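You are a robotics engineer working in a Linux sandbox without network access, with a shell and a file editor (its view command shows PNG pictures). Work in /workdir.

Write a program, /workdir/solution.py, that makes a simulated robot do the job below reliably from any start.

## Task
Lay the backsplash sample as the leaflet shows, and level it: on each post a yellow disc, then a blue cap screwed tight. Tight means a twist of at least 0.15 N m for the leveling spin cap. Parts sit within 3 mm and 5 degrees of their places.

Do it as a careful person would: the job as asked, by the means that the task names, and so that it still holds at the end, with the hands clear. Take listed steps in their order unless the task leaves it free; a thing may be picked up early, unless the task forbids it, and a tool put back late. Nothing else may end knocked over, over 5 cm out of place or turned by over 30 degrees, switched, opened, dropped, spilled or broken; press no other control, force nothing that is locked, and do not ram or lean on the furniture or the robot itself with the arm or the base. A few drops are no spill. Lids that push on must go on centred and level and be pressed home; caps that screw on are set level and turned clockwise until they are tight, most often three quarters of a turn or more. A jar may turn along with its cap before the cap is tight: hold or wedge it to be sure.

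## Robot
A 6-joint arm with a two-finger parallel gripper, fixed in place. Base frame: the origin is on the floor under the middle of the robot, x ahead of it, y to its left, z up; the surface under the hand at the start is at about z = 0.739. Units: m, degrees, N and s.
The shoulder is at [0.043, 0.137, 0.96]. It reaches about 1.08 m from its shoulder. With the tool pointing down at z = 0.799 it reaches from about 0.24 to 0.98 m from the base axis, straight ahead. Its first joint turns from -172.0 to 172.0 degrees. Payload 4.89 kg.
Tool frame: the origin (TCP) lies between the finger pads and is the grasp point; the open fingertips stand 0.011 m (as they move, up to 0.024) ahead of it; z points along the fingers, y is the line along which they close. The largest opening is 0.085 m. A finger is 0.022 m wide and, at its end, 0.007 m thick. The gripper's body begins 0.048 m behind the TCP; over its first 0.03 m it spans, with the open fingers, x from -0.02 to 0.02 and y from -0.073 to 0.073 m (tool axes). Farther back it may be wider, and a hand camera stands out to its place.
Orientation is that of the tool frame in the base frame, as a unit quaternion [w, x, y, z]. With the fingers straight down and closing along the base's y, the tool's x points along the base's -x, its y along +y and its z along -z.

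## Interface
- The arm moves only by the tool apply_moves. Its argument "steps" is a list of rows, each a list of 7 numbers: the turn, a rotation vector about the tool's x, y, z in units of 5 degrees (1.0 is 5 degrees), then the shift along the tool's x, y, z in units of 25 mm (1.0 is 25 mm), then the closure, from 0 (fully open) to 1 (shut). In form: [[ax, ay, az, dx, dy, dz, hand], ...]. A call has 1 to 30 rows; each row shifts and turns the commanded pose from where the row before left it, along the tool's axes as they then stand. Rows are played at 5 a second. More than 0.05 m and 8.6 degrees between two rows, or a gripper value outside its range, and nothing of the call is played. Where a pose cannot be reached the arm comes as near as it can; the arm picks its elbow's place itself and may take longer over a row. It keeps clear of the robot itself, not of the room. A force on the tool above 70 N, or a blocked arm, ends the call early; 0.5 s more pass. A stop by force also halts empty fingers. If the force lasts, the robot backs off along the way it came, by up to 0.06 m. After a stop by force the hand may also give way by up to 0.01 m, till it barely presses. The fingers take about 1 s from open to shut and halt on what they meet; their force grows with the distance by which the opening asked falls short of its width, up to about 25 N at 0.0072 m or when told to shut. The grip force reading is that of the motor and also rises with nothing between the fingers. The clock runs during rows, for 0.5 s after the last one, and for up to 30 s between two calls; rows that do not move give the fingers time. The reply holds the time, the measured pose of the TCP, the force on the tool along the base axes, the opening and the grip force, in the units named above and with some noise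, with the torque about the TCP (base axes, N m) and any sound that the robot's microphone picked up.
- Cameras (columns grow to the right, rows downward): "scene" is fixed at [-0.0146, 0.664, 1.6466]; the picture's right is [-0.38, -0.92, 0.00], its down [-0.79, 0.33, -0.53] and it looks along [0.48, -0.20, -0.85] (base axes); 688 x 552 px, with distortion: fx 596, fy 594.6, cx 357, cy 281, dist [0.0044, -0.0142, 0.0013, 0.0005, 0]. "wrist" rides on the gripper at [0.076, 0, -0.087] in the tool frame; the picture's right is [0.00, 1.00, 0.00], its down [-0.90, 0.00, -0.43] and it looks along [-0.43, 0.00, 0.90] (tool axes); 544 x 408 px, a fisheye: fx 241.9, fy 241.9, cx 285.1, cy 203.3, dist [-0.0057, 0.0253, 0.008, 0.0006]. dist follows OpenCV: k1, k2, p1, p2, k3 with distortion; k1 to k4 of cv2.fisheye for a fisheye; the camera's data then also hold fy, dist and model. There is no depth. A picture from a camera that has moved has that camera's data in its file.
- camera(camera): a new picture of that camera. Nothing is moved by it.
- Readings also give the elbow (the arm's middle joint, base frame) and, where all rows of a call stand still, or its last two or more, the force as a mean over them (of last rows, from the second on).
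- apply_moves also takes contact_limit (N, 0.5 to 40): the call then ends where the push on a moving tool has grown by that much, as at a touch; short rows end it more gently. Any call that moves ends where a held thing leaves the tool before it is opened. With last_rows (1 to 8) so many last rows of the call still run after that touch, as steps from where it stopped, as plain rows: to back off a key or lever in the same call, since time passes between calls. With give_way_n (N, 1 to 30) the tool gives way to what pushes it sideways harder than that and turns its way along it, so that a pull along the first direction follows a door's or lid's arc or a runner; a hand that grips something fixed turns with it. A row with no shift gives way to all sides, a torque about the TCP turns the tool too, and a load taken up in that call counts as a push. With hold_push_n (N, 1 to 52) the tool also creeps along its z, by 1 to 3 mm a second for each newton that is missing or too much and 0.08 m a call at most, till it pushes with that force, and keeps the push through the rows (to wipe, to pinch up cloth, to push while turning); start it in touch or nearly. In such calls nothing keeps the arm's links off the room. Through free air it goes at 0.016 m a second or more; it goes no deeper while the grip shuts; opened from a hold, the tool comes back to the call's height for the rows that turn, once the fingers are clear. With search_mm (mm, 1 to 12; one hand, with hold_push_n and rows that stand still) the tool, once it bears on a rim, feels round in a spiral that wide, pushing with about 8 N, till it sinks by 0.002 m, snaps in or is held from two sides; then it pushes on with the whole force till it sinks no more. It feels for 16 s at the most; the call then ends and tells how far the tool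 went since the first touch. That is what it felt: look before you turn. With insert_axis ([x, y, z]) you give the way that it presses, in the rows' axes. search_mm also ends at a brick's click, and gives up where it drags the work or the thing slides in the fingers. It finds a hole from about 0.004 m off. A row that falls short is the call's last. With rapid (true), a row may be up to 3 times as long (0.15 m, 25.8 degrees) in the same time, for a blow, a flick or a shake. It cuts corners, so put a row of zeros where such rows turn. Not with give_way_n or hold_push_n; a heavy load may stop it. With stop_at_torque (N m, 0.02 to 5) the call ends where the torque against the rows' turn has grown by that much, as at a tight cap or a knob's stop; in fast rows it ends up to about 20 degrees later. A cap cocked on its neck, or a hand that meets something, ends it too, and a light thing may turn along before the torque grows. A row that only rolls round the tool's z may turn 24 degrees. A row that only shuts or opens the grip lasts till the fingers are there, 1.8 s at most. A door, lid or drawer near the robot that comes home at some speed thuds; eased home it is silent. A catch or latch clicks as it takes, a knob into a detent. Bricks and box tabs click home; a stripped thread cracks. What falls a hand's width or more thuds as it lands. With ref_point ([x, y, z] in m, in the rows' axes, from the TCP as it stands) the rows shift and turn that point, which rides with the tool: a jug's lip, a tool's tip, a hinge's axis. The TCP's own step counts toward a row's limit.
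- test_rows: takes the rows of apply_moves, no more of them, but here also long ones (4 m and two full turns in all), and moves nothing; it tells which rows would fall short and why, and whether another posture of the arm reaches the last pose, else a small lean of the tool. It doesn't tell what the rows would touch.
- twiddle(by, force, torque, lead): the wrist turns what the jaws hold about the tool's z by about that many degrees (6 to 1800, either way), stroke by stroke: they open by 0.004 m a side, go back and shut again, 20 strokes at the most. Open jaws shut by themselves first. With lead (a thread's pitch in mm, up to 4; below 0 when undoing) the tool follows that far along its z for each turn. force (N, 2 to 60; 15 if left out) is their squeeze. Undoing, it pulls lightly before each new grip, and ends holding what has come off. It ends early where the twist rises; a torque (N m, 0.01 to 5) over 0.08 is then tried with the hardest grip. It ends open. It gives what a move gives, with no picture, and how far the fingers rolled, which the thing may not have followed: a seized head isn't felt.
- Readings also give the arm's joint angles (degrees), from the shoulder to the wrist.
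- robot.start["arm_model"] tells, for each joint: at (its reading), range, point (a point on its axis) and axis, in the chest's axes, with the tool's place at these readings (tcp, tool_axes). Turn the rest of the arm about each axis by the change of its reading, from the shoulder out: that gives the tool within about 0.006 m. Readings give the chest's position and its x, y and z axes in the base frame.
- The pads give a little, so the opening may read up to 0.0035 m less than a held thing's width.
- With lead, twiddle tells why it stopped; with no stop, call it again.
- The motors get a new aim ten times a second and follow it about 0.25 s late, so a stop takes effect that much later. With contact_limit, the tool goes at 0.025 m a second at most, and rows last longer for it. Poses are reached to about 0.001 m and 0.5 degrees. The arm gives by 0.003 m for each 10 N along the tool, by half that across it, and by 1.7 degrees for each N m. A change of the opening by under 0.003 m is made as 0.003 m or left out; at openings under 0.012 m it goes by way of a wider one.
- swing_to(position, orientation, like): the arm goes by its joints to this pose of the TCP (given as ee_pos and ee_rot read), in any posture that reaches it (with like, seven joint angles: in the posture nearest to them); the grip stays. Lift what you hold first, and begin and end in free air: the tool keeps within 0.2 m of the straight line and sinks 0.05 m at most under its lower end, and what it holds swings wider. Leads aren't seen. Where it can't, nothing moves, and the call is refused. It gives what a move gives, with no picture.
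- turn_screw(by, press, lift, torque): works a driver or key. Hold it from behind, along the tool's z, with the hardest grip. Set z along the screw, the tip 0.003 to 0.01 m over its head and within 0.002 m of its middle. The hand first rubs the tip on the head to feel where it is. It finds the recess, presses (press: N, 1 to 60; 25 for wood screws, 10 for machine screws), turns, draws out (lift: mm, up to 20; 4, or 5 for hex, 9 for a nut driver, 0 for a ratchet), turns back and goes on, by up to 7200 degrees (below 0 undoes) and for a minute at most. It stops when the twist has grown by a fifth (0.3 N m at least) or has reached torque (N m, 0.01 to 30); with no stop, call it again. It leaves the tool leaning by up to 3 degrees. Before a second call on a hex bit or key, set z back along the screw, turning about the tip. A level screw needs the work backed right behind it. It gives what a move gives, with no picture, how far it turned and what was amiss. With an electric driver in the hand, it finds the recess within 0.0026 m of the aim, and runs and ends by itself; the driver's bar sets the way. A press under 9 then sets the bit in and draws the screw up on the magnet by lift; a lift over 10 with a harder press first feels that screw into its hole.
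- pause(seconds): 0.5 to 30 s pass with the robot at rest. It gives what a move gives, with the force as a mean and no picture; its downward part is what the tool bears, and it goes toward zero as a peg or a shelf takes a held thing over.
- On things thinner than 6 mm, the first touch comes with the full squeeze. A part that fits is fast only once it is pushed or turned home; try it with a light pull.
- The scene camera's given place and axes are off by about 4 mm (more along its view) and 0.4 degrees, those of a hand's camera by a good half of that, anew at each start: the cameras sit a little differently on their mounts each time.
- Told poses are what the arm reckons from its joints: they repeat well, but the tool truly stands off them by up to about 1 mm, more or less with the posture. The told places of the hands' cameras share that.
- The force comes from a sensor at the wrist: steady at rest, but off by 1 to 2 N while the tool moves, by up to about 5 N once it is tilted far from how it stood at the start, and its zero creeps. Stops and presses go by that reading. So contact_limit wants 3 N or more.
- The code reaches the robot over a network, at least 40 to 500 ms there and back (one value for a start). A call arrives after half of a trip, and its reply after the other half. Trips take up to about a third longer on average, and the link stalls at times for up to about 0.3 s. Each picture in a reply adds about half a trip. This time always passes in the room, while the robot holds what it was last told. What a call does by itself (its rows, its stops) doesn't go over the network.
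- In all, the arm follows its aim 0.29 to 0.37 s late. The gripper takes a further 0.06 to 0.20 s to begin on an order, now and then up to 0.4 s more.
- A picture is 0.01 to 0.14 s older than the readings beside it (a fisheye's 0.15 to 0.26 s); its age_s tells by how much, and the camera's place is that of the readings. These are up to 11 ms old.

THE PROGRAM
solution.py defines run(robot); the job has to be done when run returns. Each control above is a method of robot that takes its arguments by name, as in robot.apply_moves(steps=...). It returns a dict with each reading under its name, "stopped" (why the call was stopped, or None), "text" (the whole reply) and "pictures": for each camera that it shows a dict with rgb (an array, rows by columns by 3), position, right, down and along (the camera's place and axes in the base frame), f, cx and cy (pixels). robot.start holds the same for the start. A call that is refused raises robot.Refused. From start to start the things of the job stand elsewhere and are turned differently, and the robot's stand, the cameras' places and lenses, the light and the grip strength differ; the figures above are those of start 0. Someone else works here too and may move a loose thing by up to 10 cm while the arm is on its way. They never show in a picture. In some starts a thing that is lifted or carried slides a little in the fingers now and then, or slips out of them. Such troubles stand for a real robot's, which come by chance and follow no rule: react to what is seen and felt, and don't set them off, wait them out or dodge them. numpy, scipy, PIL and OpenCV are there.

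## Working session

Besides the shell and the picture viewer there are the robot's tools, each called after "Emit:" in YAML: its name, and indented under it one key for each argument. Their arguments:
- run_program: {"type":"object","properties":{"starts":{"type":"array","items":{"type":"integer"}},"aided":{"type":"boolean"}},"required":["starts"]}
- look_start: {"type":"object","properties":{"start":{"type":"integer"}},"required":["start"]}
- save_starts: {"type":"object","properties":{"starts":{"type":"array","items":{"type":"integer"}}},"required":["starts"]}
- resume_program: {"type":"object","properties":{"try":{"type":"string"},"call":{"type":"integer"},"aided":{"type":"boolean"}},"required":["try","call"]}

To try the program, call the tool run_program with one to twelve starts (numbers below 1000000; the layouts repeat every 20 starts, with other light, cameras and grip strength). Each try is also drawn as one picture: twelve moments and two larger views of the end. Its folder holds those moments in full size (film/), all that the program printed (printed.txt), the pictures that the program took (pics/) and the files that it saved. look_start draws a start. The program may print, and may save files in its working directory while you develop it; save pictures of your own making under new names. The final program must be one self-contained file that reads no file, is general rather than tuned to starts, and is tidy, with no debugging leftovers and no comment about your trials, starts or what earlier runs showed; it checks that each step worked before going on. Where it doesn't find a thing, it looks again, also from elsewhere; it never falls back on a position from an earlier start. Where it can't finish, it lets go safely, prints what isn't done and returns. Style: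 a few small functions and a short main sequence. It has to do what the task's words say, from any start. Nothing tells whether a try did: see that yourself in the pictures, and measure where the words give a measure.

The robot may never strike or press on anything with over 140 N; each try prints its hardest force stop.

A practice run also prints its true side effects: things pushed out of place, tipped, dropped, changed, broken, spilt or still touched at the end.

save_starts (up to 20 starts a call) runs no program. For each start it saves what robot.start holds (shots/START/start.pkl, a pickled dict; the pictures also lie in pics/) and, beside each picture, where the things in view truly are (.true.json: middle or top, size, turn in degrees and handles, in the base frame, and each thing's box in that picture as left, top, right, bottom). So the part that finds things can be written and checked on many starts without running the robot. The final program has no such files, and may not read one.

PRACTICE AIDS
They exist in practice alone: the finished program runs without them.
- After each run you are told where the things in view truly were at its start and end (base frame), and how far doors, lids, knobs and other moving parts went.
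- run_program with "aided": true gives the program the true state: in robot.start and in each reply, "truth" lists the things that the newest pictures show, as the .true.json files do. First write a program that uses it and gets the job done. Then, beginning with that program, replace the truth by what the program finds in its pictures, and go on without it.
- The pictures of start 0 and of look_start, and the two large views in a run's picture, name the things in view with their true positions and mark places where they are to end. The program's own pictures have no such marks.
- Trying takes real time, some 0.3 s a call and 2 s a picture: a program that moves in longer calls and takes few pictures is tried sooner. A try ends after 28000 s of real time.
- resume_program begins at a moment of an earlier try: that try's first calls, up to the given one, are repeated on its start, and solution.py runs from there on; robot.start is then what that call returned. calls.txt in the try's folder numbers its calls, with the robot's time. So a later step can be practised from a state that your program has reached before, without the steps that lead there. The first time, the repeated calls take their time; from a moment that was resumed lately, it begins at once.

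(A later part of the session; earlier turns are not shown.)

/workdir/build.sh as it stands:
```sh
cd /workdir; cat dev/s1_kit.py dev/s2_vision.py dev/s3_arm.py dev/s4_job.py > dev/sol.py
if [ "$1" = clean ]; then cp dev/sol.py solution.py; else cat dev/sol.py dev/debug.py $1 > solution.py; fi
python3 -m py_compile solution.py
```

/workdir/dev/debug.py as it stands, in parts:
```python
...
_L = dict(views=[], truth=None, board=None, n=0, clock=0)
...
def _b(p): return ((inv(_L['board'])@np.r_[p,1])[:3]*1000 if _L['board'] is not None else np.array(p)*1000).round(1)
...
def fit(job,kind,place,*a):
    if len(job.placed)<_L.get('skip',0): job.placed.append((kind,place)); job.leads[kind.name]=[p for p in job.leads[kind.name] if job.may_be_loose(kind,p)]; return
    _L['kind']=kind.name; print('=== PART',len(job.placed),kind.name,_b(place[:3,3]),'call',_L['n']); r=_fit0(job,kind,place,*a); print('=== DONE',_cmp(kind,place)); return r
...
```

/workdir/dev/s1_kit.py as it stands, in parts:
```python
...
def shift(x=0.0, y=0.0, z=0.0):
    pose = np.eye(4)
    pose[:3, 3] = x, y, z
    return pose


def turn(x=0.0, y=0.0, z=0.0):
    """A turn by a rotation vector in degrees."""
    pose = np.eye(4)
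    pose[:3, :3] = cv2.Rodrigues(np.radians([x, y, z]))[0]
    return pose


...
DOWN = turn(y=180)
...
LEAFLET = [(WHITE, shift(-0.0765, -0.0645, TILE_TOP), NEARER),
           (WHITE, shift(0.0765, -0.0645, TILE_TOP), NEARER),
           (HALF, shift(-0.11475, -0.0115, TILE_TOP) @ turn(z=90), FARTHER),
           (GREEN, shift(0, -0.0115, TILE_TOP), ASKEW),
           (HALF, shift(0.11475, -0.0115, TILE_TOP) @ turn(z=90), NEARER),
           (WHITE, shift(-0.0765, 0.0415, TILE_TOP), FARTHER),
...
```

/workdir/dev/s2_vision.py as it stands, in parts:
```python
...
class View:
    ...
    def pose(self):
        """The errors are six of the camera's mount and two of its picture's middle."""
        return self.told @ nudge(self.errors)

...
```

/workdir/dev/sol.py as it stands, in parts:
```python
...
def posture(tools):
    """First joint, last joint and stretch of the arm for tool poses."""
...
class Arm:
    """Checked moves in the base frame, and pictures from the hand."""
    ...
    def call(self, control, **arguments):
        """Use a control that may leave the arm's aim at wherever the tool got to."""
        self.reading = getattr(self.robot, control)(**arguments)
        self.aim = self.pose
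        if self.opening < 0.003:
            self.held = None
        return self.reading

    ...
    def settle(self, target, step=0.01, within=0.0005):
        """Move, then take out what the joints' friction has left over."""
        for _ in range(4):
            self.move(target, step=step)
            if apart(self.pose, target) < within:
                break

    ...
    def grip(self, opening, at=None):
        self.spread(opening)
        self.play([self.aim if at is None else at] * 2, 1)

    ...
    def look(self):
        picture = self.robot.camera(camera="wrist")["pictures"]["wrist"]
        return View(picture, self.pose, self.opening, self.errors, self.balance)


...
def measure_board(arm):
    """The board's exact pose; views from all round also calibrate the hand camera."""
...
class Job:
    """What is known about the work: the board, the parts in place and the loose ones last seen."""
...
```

```bash
cd /workdir; grep -v "  view\|^$" runs/011_start0/printed.txt | sed 's/_run0\///' | awk '/^    j6/{printf "%s\n",$0;next} /roll/{printf "%s",$0;next} {print}' | cut -c1-200
```

```text
BOARD [549.52 350.95 763.07] [0.94 1.01 1.05]
CAP [-115.4  -38.5   24.9] 100.0 0 j6 90.2 {}
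  #2 926s wind/settle/move [-38.3  15.1  61.7] F [0.1, -0.4, 1.5] Tz 0.01 op 0.0 20.4  
  #3 928s wind/grip [-38.3  15.   61.7] F [0.5, -0.2, 2.0] Tz 0.0 op 0.0 19.8  
CAP [328.6 188.9  -1.1] -12.0 0 j6 90.0 {}
  #5 931s roll [-38.2  14.9  61.7] F [-0.3, -0.2, 1.2] Tz 0.01 op 0.0 20.8      j6 90.3 [0.03, -0.04, 0.01]
  #6 933s roll [-38.3  15.   61.6] F [0.1, -0.5, 1.3] Tz 0.01 op 0.0 20.2      j6 90.2 [0.07, 0.02, 0.01]
  #7 935s roll [-38.1  15.   61.8] F [0.7, -0.3, 1.5] Tz 0.01 op 0.0 19.7      j6 90.0 [0.05, 0.11, 0.01]
CAP [-115.4  -38.5   24.9] 100.0 0 j6 90.0 {}
  #9 938s grip [-38.2  14.9  61.8] F [0.5, 0.2, 1.4] Tz 0.01 op 0.04 0.1  
  #10 939s move [-38.1  14.6  59.9] F [-0.2, 0.0, 2.0] Tz 0.01 op 0.04 0.1  
  #11 946s wind/settle/move [-38.2  14.9  60.5] F [0.2, 0.0, 1.4] Tz 0.01 op 0.04 0.1  
  #12 948s wind/settle/move [-38.3  14.9  60.6] F [0.4, 0.1, 1.5] Tz 0.01 op 0.04 0.1  
  #13 951s wind/grip [-38.3  15.   61.6] F [0.5, -0.8, 4.5] Tz 0.01 op 0.0 15.0  
CAP [328.6 188.9  -1.1] -12.0 0 j6 90.0 {}
  #15 953s roll [-38.2  14.9  61.6] F [0.1, -0.4, 2.4] Tz 0.0 op 0.0 19.6 STOP stopped in row 3: the held thing left the tool     j6 90.1 [0.06, 0.04, 0.0]
  #16 954s roll [-38.2  14.9  61.6] F [0.4, -0.4, 1.3] Tz 0.0 op 0.0 20.4      j6 90.1 [0.06, 0.07, 0.0]
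  #17 956s roll [-38.2  14.9  61.7] F [0.3, 0.0, 1.6] Tz 0.0 op 0.0 20.0      j6 90.1 [0.0, 0.04, 0.0]
CAP [-115.4  -38.5   24.9] 100.0 0 j6 90.1 {}
  #19 958s roll [-38.2  14.9  61.7] F [0.2, -0.2, 1.3] Tz 0.02 op 0.0 20.2      j6 90.2 [0.04, 0.04, 0.02]
  #20 960s roll [-38.1  15.   61.7] F [0.0, -0.5, 1.2] Tz 0.0 op 0.0 20.6      j6 90.2 [0.06, 0.01, 0.0]
  #21 962s roll [-38.1  15.   61.8] F [0.4, 0.2, 1.2] Tz 0.0 op 0.0 19.6      j6 90.2 [-0.03, 0.06, 0.0]
CAP [328.6 188.9  -1.1] -12.0 0 j6 90.2 {}
  #23 964s roll [-38.1  15.   61.9] F [0.0, -0.2, 2.2] Tz 0.0 op 0.0 20.1      j6 90.3 [0.04, 0.0, 0.0]
  #24 965s roll [-38.   14.9  62. ] F [-0.4, -0.1, 1.5] Tz 0.0 op 0.0 20.5      j6 90.0 [0.01, -0.05, 0.0]
  #25 967s roll [-38.   14.9  62. ] F [0.3, -0.2, 0.8] Tz 0.0 op 0.0 20.4      j6 90.1 [0.03, 0.05, 0.0]
CAP [-115.4  -38.5   24.9] 100.0 0 j6 90.1 {}
  #27 969s roll [-38.   14.9  61.6] F [0.0, 0.0, 1.5] Tz 0.01 op 0.0 20.1      j6 90.2 [0.01, 0.01, 0.01]
  #28 971s roll [-37.9  15.   61.7] F [0.2, -0.7, 1.3] Tz 0.0 op 0.0 20.0      j6 90.3 [0.1, 0.04, 0.0]
  #29 973s roll [-37.8  15.   61.8] F [0.0, -0.1, 1.7] Tz 0.01 op 0.0 20.6      j6 90.3 [0.02, 0.01, 0.01]
CAP [-115.4  -38.5   24.9] 100.0 0 j6 90.3 {}
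  #31 975s roll [-37.7  15.1  61.7] F [0.1, -0.2, 1.6] Tz 0.01 op 0.0 19.6      j6 90.0 [0.03, 0.02, 0.01]
  #32 976s roll [-37.7  15.1  61.7] F [-0.1, -0.6, 1.4] Tz 0.0 op 0.0 20.5      j6 90.0 [0.08, 0.0, 0.0]
  #33 978s roll [-37.7  15.1  61.7] F [0.4, -0.6, 1.7] Tz 0.01 op 0.0 20.2      j6 90.0 [0.09, 0.07, 0.01]
CAP [-115.4  -38.5   24.9] 100.0 0 j6 90.0 {}
  #35 980s roll [-37.7  15.1  61.8] F [-0.4, -0.1, 1.7] Tz 0.02 op 0.0 20.1      j6 90.0 [0.01, -0.05, 0.02]
  #36 982s roll [-37.7  15.1  61.8] F [-0.4, 0.0, 1.3] Tz 0.0 op 0.0 20.4      j6 90.1 [-0.01, -0.05, 0.0]
  #37 984s roll [-37.7  15.1  61.8] F [0.0, -0.6, 1.3] Tz 0.01 op 0.0 20.0      j6 90.1 [0.09, 0.01, 0.01]
CAP [328.6 188.9  -1.1] -12.0 0 j6 90.1 {}
  #39 986s roll [-37.7  15.1  61.8] F [0.3, -0.3, 1.4] Tz 0.0 op 0.0 20.2      j6 90.1 [0.05, 0.04, 0.0]
  #40 987s roll [-37.7  15.1  61.9] F [0.2, -0.1, 1.4] Tz 0.01 op 0.0 20.6      j6 90.1 [0.02, 0.03, 0.01]
  #41 989s roll [-37.7  15.1  61.9] F [0.0, -0.2, 1.5] Tz 0.01 op 0.0 20.1      j6 90.1 [0.02, -0.01, 0.01]
CAP [-115.4  -38.5   24.9] 100.0 0 j6 90.1 {}
  #43 991s roll [-37.7  15.2  62. ] F [0.1, -0.5, 1.4] Tz 0.01 op 0.0 20.1      j6 90.0 [0.08, 0.03, 0.01]
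  #44 993s roll [-37.6  15.2  61.8] F [-0.1, 0.0, 1.7] Tz 0.03 op 0.0 19.8      j6 90.0 [0.01, -0.01, 0.03]
  #45 994s roll [-37.7  15.3  61.8] F [-0.4, -0.6, 1.3] Tz 0.01 op 0.0 20.2      j6 90.0 [0.08, -0.06, 0.01]
CAP [-115.4  -38.5   24.9] 100.0 0 j6 90.0 {}
  #47 997s roll [-37.9  15.1  61.9] F [0.3, -0.4, 1.3] Tz 0.0 op 0.0 19.5      j6 90.0 [0.07, 0.05, 0.0]
  #48 998s roll [-37.9  15.1  61.9] F [-0.2, -0.6, 1.6] Tz 0.01 op 0.0 19.9      j6 90.1 [0.1, -0.02, 0.01]
  #49 1000s roll [-37.9  15.1  62. ] F [-0.2, -0.9, 1.6] Tz 0.01 op 0.0 20.2      j6 90.1 [0.13, -0.02, 0.01]
CAP [-115.4  -38.5   24.9] 100.0 0 j6 90.1 {}
  #51 1002s roll [-37.9  15.1  62. ] F [0.0, -0.4, 1.4] Tz 0.01 op 0.0 19.8      j6 90.1 [0.07, 0.01, 0.01]
  #52 1004s roll [-38.   15.2  62.1] F [0.5, -0.5, 1.6] Tz 0.01 op 0.0 19.9      j6 90.1 [0.08, 0.08, 0.01]
  #53 1005s roll [-37.9  15.1  62.1] F [0.0, -0.5, 1.1] Tz 0.01 op 0.0 20.7      j6 90.1 [0.08, 0.0, 0.01]
CAP [-115.4  -38.5   24.9] 100.0 0 j6 90.1 {}
CAP [-115.4  -38.5   24.9] 100.0 0 j6 90.1 {}
  #56 1008s grip [-37.9  15.1  62.1] F [0.3, -0.7, 1.0] Tz 0.01 op 0.04 0.0  
CAP [-115.4  -38.5   24.9] 100.0 0 j6 90.1 {}
  #58 1011s grip [-37.9  15.1  62.1] F [0.3, -0.4, 1.1] Tz 0.01 op 0.0 20.8  
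  #59 1013s roll [-37.9  15.1  62.1] F [0.1, -0.6, 0.9] Tz 0.01 op 0.0 20.2      j6 90.1 [0.1, 0.02, 0.01]
  #60 1014s roll [-37.9  15.1  62.1] F [0.1, -0.6, 1.5] Tz 0.01 op 0.0 19.9      j6 90.1 [0.09, 0.01, 0.01]
  #61 1016s roll [-37.9  15.1  62.2] F [-0.1, 0.4, 1.6] Tz 0.02 op 0.0 20.6      j6 90.1 [-0.06, -0.02, 0.02]
  #62 1017s roll [-37.9  15.2  62.2] F [0.5, -0.2, 1.4] Tz 0.03 op 0.0 19.5      j6 90.1 [0.04, 0.09, 0.03]
  #63 1019s roll [-37.9  15.2  62.2] F [0.4, -0.6, 1.5] Tz 0.02 op 0.0 19.9      j6 90.1 [0.08, 0.07, 0.02]
  #64 1020s roll [-37.9  15.2  62.2] F [-0.3, -0.3, 1.8] Tz 0.01 op 0.0 20.2      j6 90.1 [0.05, -0.02, 0.01]
CAP [-115.4  -38.5   24.9] 100.0 0 j6 90.1 {}
real 102 s cpu 1
```

```bash
cd /workdir && cat > dev/e5.py <<'EOF'
def tighten(job,place):
    arm=job.arm
    def cap():
        arm.look(); t=min([t for t in _L['truth'] if 'cap' in t['name']],key=lambda t:norm(t['centre']-place[:3,3])); print('CAP',_b(t['centre']),t['yaw'],t['tilt'],'j6',arm.reading['joint angles'][6],{k:v for k,v in t.items() if k not in('name','centre','size','yaw','tilt','box','foot_top_z')})
    def wind():
        tool=shift(*place[:2,3],arm.pose[2,3])@DOWN
        tool=tool@turn(z=-166-posture(tool)[1]); arm.settle(tool); arm.grip(0)
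    def roll(rows,**k):
        r=arm.call('apply_moves',steps=[[0,0,deg/5,0,0,dz/25,arm.closure] for deg,dz in rows]+[[0]*6+[arm.closure]]*2,**k); print('    j6',r['joint angles'][6]); return r
    for i in range(4):
        wind(); roll(([(23.9,0)]*2+[(7,.457)])*6,stop_at_torque=.12); cap(); arm.grip(.037)
    wind(); cap()
    for i in range(26):
        r=roll([(6,.05 if i<10 else 0)]*2)
        if i%2: cap()
        if abs(r['ft_torque'][2])>1.3: break
    cap(); arm.grip(.04); cap(); arm.grip(0)
    for i in range(6): roll([(-2,0)])
    cap()
def _run0(robot):
    arm=Arm(robot); job=Job(arm,measure_board(arm))
    for i in (0,2,9,13):
        kind,place,ss=LEAFLET[i]; fit(job,kind,job.board@place,ss)
EOF
sh build.sh dev/e5.py; sed -i "s/print('\\\\n'\*30+'real/print(' '*2500+'real/" dev/debug.py; sh build.sh dev/e5.py
```

```text
(no output)
```

Emit:
run_program:
  starts: [4,9]
  aided: true

```text
start 4: the program ran to its end; ended at 384 s after 202 calls; force stops 0; side effects: tile cap1 is still touched; picture: runs/012_start4/film.png
truly, at the start (base frame, m): slim white tile middle [0.357, 0.585, 0.767], turned -49.0 degrees; slim white tile middle [0.727, 0.165, 0.767], turned -49.0 degrees; green half tile middle [0.827, 0.293, 0.767], turned -49.0 degrees; slim green tile middle [0.417, 0.638, 0.767], turned -49.0 degrees; green half tile middle [0.887, 0.346, 0.767], turned -49.0 degrees; slim white tile middle [0.477, 0.691, 0.767], turned -49.0 degrees; slim white tile middle [0.787, 0.217, 0.767], turned -49.0 degrees; brown liner tile middle [0.526, 0.734, 0.77], turned -49.0 degrees; brown liner tile middle [0.564, 0.767, 0.77], turned -49.0 degrees; glaze shield disc middle [0.286, 0.689, 0.764], turned -49.0 degrees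; glaze shield disc middle [0.342, 0.738, 0.764], turned -49.0 degrees; glaze shield disc middle [0.398, 0.788, 0.764], turned -49.0 degrees; glaze shield disc middle [0.455, 0.837, 0.764], turned -49.0 degrees; leveling spin cap middle [0.736, 0.027, 0.753], turned -14.0 degrees; leveling spin cap middle [0.902, 0.237, 0.765], turned 28.0 degrees; leveling spin cap middle [0.972, 0.288, 0.765], turned -102.0 degrees
truly, at the end (base frame, m): slim white tile middle [0.502, 0.446, 0.803], turned -48.0 degrees; slim white tile middle [0.727, 0.164, 0.767], turned -49.0 degrees; green half tile middle [0.517, 0.509, 0.808], turned -49.0 degrees; slim green tile middle [0.417, 0.638, 0.767], turned -49.0 degrees; green half tile middle [0.888, 0.346, 0.767], turned -49.0 degrees; slim white tile middle [0.477, 0.691, 0.767], turned -49.0 degrees; slim white tile middle [0.787, 0.217, 0.767], turned -49.0 degrees; brown liner tile middle [0.526, 0.733, 0.77], turned -49.0 degrees; brown liner tile middle [0.564, 0.767, 0.77], turned -49.0 degrees; glaze shield disc middle [0.286, 0.689, 0.764], turned -49.0 degrees; glaze shield disc middle [0.497, 0.491, 0.815], turned -38.0 degrees; leveling spin cap middle [0.736, 0.027, 0.753], turned -14.0 degrees; leveling spin cap middle [0.499, 0.49, 0.828], turned 96.0 degrees; leveling spin cap middle [0.972, 0.288, 0.765], turned -102.0 degrees; leveling spin cap middle [1.054, 0.244, 0.761], turned -116.0 degrees; backsplash sample backer middle [0.602, 0.431, 0.801], turned -48.0 degrees
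                                                                                                                                                                                                                                                                                                                                                                                                                                                                                                                                                                                                                                                                                                                                                                                                                                                                                                                                                                                                                                                                                                                                                                                                                                                                                                                                                                                                                                                                                                                                                                                                                                                                                                                                                                                                                                                                                                                                                                                                                                                                                                                                                                                                                                                                                                                                                                                                                                                                                                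                                                                                  real 722 s cpu 17

start 9: the program ran to its end; ended at 300 s after 188 calls; force stops 0; side effects: tile cap1 is still touched; picture: runs/012_start9/film.png
truly, at the start (base frame, m): slim white tile middle [0.291, 0.649, 0.755], turned -49.0 degrees; slim white tile middle [0.66, 0.227, 0.755], turned -49.0 degrees; green half tile middle [0.761, 0.355, 0.755], turned -49.0 degrees; slim green tile middle [0.351, 0.702, 0.755], turned -49.0 degrees; green half tile middle [0.821, 0.408, 0.755], turned -49.0 degrees; slim white tile middle [0.412, 0.754, 0.755], turned -49.0 degrees; slim white tile middle [0.72, 0.28, 0.755], turned -49.0 degrees; brown liner tile middle [0.46, 0.797, 0.758], turned -49.0 degrees; brown liner tile middle [0.498, 0.83, 0.758], turned -49.0 degrees; glaze shield disc middle [0.22, 0.753, 0.752], turned -49.0 degrees; glaze shield disc middle [0.277, 0.802, 0.752], turned -49.0 degrees; glaze shield disc middle [0.333, 0.852, 0.752], turned -49.0 degrees; glaze shield disc middle [0.389, 0.901, 0.752], turned -49.0 degrees; leveling spin cap middle [0.725, 0.112, 0.753], turned 171.0 degrees; leveling spin cap middle [0.835, 0.309, 0.753], turned -47.0 degrees; leveling spin cap middle [0.945, 0.31, 0.753], turned 144.0 degrees
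truly, at the end (base frame, m): slim white tile middle [0.436, 0.51, 0.791], turned -49.0 degrees; slim white tile middle [0.66, 0.227, 0.755], turned -49.0 degrees; green half tile middle [0.451, 0.573, 0.796], turned -49.0 degrees; slim green tile middle [0.351, 0.702, 0.755], turned -49.0 degrees; green half tile middle [0.821, 0.408, 0.755], turned -49.0 degrees; slim white tile middle [0.412, 0.754, 0.755], turned -49.0 degrees; slim white tile middle [0.72, 0.28, 0.755], turned -49.0 degrees; brown liner tile middle [0.46, 0.797, 0.758], turned -49.0 degrees; brown liner tile middle [0.498, 0.83, 0.758], turned -49.0 degrees; glaze shield disc middle [0.432, 0.556, 0.803], turned -53.0 degrees; glaze shield disc middle [0.277, 0.802, 0.752], turned -49.0 degrees; glaze shield disc middle [0.333, 0.852, 0.752], turned -49.0 degrees; glaze shield disc middle [0.389, 0.901, 0.752], turned -49.0 degrees; leveling spin cap middle [0.725, 0.112, 0.753], turned 171.0 degrees; leveling spin cap middle [0.432, 0.554, 0.815], turned 16.0 degrees; leveling spin cap middle [0.945, 0.31, 0.753], turned 144.0 degrees
                                                                                                                                                                                                                                                                                                                                                                                                                                                                                                                                                                                                                                                                                                                                                                                                                                                                                                                                                                                                                                                                                                                                                                                                                                                                                                                      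                                                                                                                                                                                                                                                                                                                                                                                                                                                                                                                                                                                                                                                                                                                                                                                                                                                                                                                                                                                                                                                                                                                                                                                                                                                            real 600 s cpu 17
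```

```bash
cd /workdir; for d in runs/012* runs/013*; do grep "===\|Trying\|CRASH\|BOARD\|real" $d/printed.txt | sed 's/  */ /g'; grep "roll\|j6" $d/printed.txt | awk '/^    j6/{printf " j6 %s\n",$2;next} /roll/{sub(/.*F \[/,"F ["); printf "%s",$0;next} {print}' | sed 's/  */ /g'| cut -c1-150; done
```

```text
BOARD [603.64 428.43 766.39] [0.97 0.96 1.08]
=== PART 0 white tile [-76.5 -64.5 10. ] call 26
=== DONE white tile at [-76.5 -64.5 5. ] tilt 0.0 ERR [1. 0. 0.4] truetilt 0 dyaw 0.4
=== PART 1 half tile [-114.7 -11.5 10. ] call 49
=== DONE half tile at [-114.7 -11.5 5. ] tilt 0.0 ERR [0.2 0.1 0.4] truetilt 0 dyaw 0.4
=== PART 2 disc [-114.7 -38. 14. ] call 69
Trying again: the fingers missed a disc
=== DONE disc at [-114.7 -38. 12. ] tilt 0.0 ERR [ 0.7 -0.1 0.4] truetilt 0
=== PART 3 cap [-114.7 -38. 36. ] call 102
=== DONE cap at [-114.7 -38. 25. ] tilt 0.0
 real 722 s cpu 17
F [0.2, 2.5, 0.5] Tz 0.01 op 0.0259 35.8 j6 162.3
CAP [-115.4 -37.9 33.6] 130.0 0 j6 162.3 {}
F [-0.5, -0.4, 0.0] Tz 0.01 op 0.0259 35.0 j6 162.4
CAP [-115.4 -37.9 31.6] 161.0 0 j6 162.4 {}
F [-0.2, -0.2, 0.0] Tz 0.03 op 0.0264 35.0 j6 162.3
CAP [-115.4 -37.9 28.6] -169.0 0 j6 162.3 {}
F [-2.6, -1.0, 3.5] Tz 0.0 op 0.0264 35.1 j6 162.5
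CAP [-115.4 -37.9 25.6] -138.0 0 j6 162.5 {}
CAP [-115.4 -37.9 25.6] -138.0 0 j6 -167.2 {}
F [0.7, -0.4, 0.5] Tz 0.01 op 0.0264 35.3 j6 -155.1
F [0.4, -0.5, 0.2] Tz 0.01 op 0.0264 35.3 j6 -143.0
CAP [-115.4 -37.9 25.6] -163.0 0 j6 -143.0 {}
F [0.1, -0.2, 2.9] Tz 0.02 op 0.0264 34.6 j6 -131.0
F [0.2, -0.5, 2.4] Tz 0.02 op 0.0264 34.8 j6 -119.0
CAP [-115.4 -37.9 25.6] 173.0 0 j6 -119.0 {}
F [0.5, -0.4, 2.6] Tz 0.01 op 0.0264 35.4 j6 -107.3
F [-0.4, -0.1, 2.8] Tz 0.01 op 0.0264 35.3 j6 -95.1
CAP [-115.4 -37.9 25.6] 149.0 0 j6 -95.1 {}
F [0.0, -0.3, 2.8] Tz 0.02 op 0.0264 34.4 j6 -83.1
F [-0.5, -0.1, 2.9] Tz 0.03 op 0.0264 34.3 j6 -71.1
CAP [-115.4 -37.9 24.6] 125.0 0 j6 -71.1 {}
F [0.2, -0.5, 2.7] Tz 0.02 op 0.0264 34.6 j6 -59.1
F [0.8, -1.2, 2.5] Tz 0.03 op 0.0264 34.9 j6 -47.3
CAP [-115.4 -37.9 24.6] 101.0 0 j6 -47.3 {}
F [-0.2, 0.2, 3.1] Tz 0.57 op 0.0264 35.2 j6 -36.1
F [-2.4, -0.8, 3.5] Tz 0.27 op 0.0269 34.7 j6 -23.5
CAP [-115.4 -37.9 24.6] 91.0 0 j6 -23.5 {}
F [-1.7, 0.6, 2.2] Tz 0.23 op 0.0264 34.7 j6 -11.5
F [-0.7, 3.2, -0.1] Tz 0.29 op 0.0269 34.7 j6 0.3
CAP [-115.4 -37.9 24.6] 91.0 0 j6 0.3 {}
F [-1.7, 1.4, 0.1] Tz 0.16 op 0.0269 34.9 j6 12.7
F [-0.9, 2.6, -0.2] Tz 0.49 op 0.0264 35.0 j6 24.2
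CAP [-115.4 -37.9 24.6] 90.0 0 j6 24.2 {}
F [0.9, -0.3, -0.1] Tz 0.19 op 0.0269 35.2 j6 36.2
F [-1.1, -1.3, 1.3] Tz 0.1 op 0.0264 34.8 j6 48.6
CAP [-115.4 -37.9 24.6] 90.0 0 j6 48.6 {}
F [-1.4, -2.1, 1.6] Tz 0.34 op 0.0269 35.4 j6 60.3
F [-1.2, -1.4, 1.3] Tz 0.16 op 0.0269 34.6 j6 72.7
CAP [-115.4 -37.9 24.6] 90.0 0 j6 72.7 {}
F [-0.4, 0.0, 1.7] Tz 0.37 op 0.0264 34.5 j6 84.1
F [1.3, 0.3, 0.1] Tz 0.36 op 0.0269 35.0 j6 96.5
CAP [-115.4 -37.9 24.6] 90.0 0 j6 96.5 {}
F [2.1, 0.9, 0.0] Tz 0.18 op 0.0264 34.6 j6 108.6
F [-0.7, -1.1, 2.6] Tz 0.43 op 0.0269 35.1 j6 120.3
CAP [-115.4 -37.9 24.6] 90.0 0 j6 120.3 {}
F [1.7, 0.2, 0.5] Tz 0.17 op 0.0269 34.9 j6 132.5
F [0.5, -0.5, -0.3] Tz 0.3 op 0.0264 35.2 j6 144.3
CAP [-115.4 -37.9 24.6] 89.0 0 j6 144.3 {}
CAP [-115.4 -37.9 24.6] 89.0 0 j6 144.3 {}
CAP [-115.4 -37.9 24.6] 89.0 0 j6 145.1 {}
F [-0.4, -0.9, 0.7] Tz -0.15 op 0.0259 34.6 j6 143.3
F [0.3, 0.6, 0.3] Tz -0.41 op 0.0259 34.9 j6 141.6
F [-1.4, -1.0, 0.6] Tz -0.27 op 0.0264 35.0 j6 139.4
F [-0.9, -0.8, 0.0] Tz -0.38 op 0.0264 35.0 j6 137.6
F [-0.2, 0.2, 0.6] Tz -0.32 op 0.0264 35.3 j6 135.4
F [-2.6, -0.4, 1.4] Tz -0.16 op 0.0264 35.0 j6 133.1
CAP [-115.4 -37.9 24.6] 95.0 0 j6 133.1 {}
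BOARD [537.27 492.15 754.26] [1. 1.04 0.97]
=== PART 0 white tile [-76.5 -64.5 10. ] call 26
=== DONE white tile at [-76.5 -64.5 5. ] tilt 0.0 ERR [ 0.8 -0.2 0.3] truetilt 0 dyaw 0.2
=== PART 1 half tile [-114.8 -11.5 10. ] call 47
=== DONE half tile at [-114.8 -11.5 5. ] tilt 0.0 ERR [0. 0. 0.3] truetilt 0 dyaw 0.2
=== PART 2 disc [-114.8 -38. 14. ] call 71
=== DONE disc at [-114.8 -38. 12. ] tilt 0.0 ERR [-0.3 -1. 0.3] truetilt 0
=== PART 3 cap [-114.8 -38. 36. ] call 87
=== DONE cap at [-114.8 -38. 25. ] tilt 0.0
 real 600 s cpu 17
F [-0.9, -0.1, -0.1] Tz -0.01 op 0.0269 29.7 j6 161.9
CAP [-114.4 -38.4 34.7] 41.0 0 j6 161.9 {}
F [-0.3, -0.5, 0.0] Tz -0.02 op 0.0265 29.8 j6 162.5
CAP [-114.4 -38.4 31.7] 74.0 0 j6 162.5 {}
F [-0.9, 2.3, 0.6] Tz 0.02 op 0.0258 29.7 j6 162.4
CAP [-114.4 -38.4 28.7] 105.0 0 j6 162.4 {}
F [-1.3, 0.2, 2.8] Tz 0.0 op 0.0258 29.9 j6 162.6
CAP [-114.4 -38.4 25.7] 136.0 0 j6 162.6 {}
CAP [-114.4 -38.4 25.7] 136.0 0 j6 -167.1 {}
F [-1.0, -0.8, -0.1] Tz -0.01 op 0.0258 29.4 j6 -155.1
F [-1.2, -1.4, 2.9] Tz 0.01 op 0.0258 29.3 j6 -143.1
CAP [-114.4 -38.4 25.7] 112.0 0 j6 -143.1 {}
F [-1.7, -0.9, 3.0] Tz 0.01 op 0.0258 29.3 j6 -131.0
F [-0.7, -0.4, 2.9] Tz 0.01 op 0.0258 29.7 j6 -119.4
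CAP [-114.4 -38.4 25.7] 88.0 0 j6 -119.4 {}
F [-1.8, -0.9, 2.6] Tz 0.01 op 0.0258 29.4 j6 -107.2
F [-1.2, -0.5, 3.3] Tz 0.02 op 0.0258 30.0 j6 -95.4
CAP [-114.4 -38.4 25.7] 64.0 0 j6 -95.4 {}
F [-1.0, -0.4, 2.8] Tz 0.02 op 0.0258 29.9 j6 -83.2
F [-1.7, -0.9, 2.9] Tz 0.02 op 0.0258 30.4 j6 -71.1
CAP [-114.4 -38.4 25.7] 40.0 0 j6 -71.1 {}
F [-1.3, -0.6, 2.6] Tz 0.02 op 0.0258 29.9 j6 -59.3
F [-1.0, 0.1, 2.0] Tz 0.0 op 0.0258 29.2 j6 -47.5
CAP [-114.4 -38.4 24.7] 17.0 0 j6 -47.5 {}
F [-2.0, -1.3, 3.9] Tz 0.23 op 0.0258 29.6 j6 -35.5
F [-1.3, -0.9, 3.6] Tz 0.23 op 0.0269 29.7 j6 -23.7
CAP [-114.4 -38.4 24.7] 3.0 0 j6 -23.7 {}
F [-1.1, -0.5, 1.4] Tz 0.1 op 0.0269 30.1 j6 -11.5
F [-3.2, -1.7, 0.2] Tz 0.4 op 0.0265 29.6 j6 0.3
CAP [-114.4 -38.4 24.7] 2.0 0 j6 0.3 {}
F [-0.9, -1.6, 1.6] Tz 0.09 op 0.0269 30.4 j6 12.8
F [-0.3, -0.1, 0.7] Tz 0.06 op 0.0265 29.7 j6 24.8
CAP [-114.4 -38.4 24.7] 2.0 0 j6 24.8 {}
F [-0.7, 0.8, 0.0] Tz 0.21 op 0.0269 29.9 j6 36.6
F [0.1, 0.7, 0.8] Tz 0.1 op 0.0269 29.8 j6 48.7
CAP [-115.2 -37.8 24.7] 2.0 0 j6 48.7 {}
F [0.1, 0.9, -0.5] Tz 0.38 op 0.0265 29.6 j6 60.3
F [-1.9, -1.6, 0.6] Tz 0.15 op 0.0269 29.9 j6 72.7
CAP [-115.2 -37.8 24.7] 2.0 0 j6 72.7 {}
F [-0.3, -0.5, 1.1] Tz 0.02 op 0.0265 30.3 j6 84.7
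F [-2.6, -0.8, 2.1] Tz 0.31 op 0.0269 29.9 j6 96.5
CAP [-115.2 -37.8 24.7] 2.0 0 j6 96.5 {}
F [-1.9, -1.1, 0.7] Tz 0.07 op 0.0269 29.3 j6 108.6
F [-2.8, 0.9, 1.5] Tz 0.37 op 0.0265 29.7 j6 120.3
CAP [-115.2 -37.8 24.7] 2.0 0 j6 120.3 {}
F [-0.3, 0.7, 0.6] Tz 0.14 op 0.0269 29.6 j6 132.4
F [-0.4, 0.1, -0.1] Tz 0.06 op 0.0265 30.0 j6 144.8
CAP [-115.2 -37.8 24.7] 1.0 0 j6 144.8 {}
CAP [-115.2 -37.8 24.7] 1.0 0 j6 144.8 {}
CAP [-115.2 -37.8 24.7] 1.0 0 j6 144.8 {}
F [0.3, 0.4, -0.5] Tz -0.39 op 0.0265 29.5 j6 143.5
F [-0.1, 0.8, -0.4] Tz -0.23 op 0.0265 29.7 j6 141.2
F [-1.0, 0.4, 0.1] Tz -0.1 op 0.0265 29.8 j6 139.0
F [0.2, 0.0, -1.0] Tz -0.07 op 0.0265 29.6 j6 137.0
F [-0.5, 0.2, 0.0] Tz -0.03 op 0.0265 29.7 j6 135.0
F [-0.6, -0.6, 0.8] Tz -0.01 op 0.0265 29.7 j6 132.7
CAP [-115.2 -37.8 24.7] 13.0 0 j6 132.7 {}grep: runs/013*/printed.txt: No such file or directory
grep: runs/013*/printed.txt: No such file or directory
```

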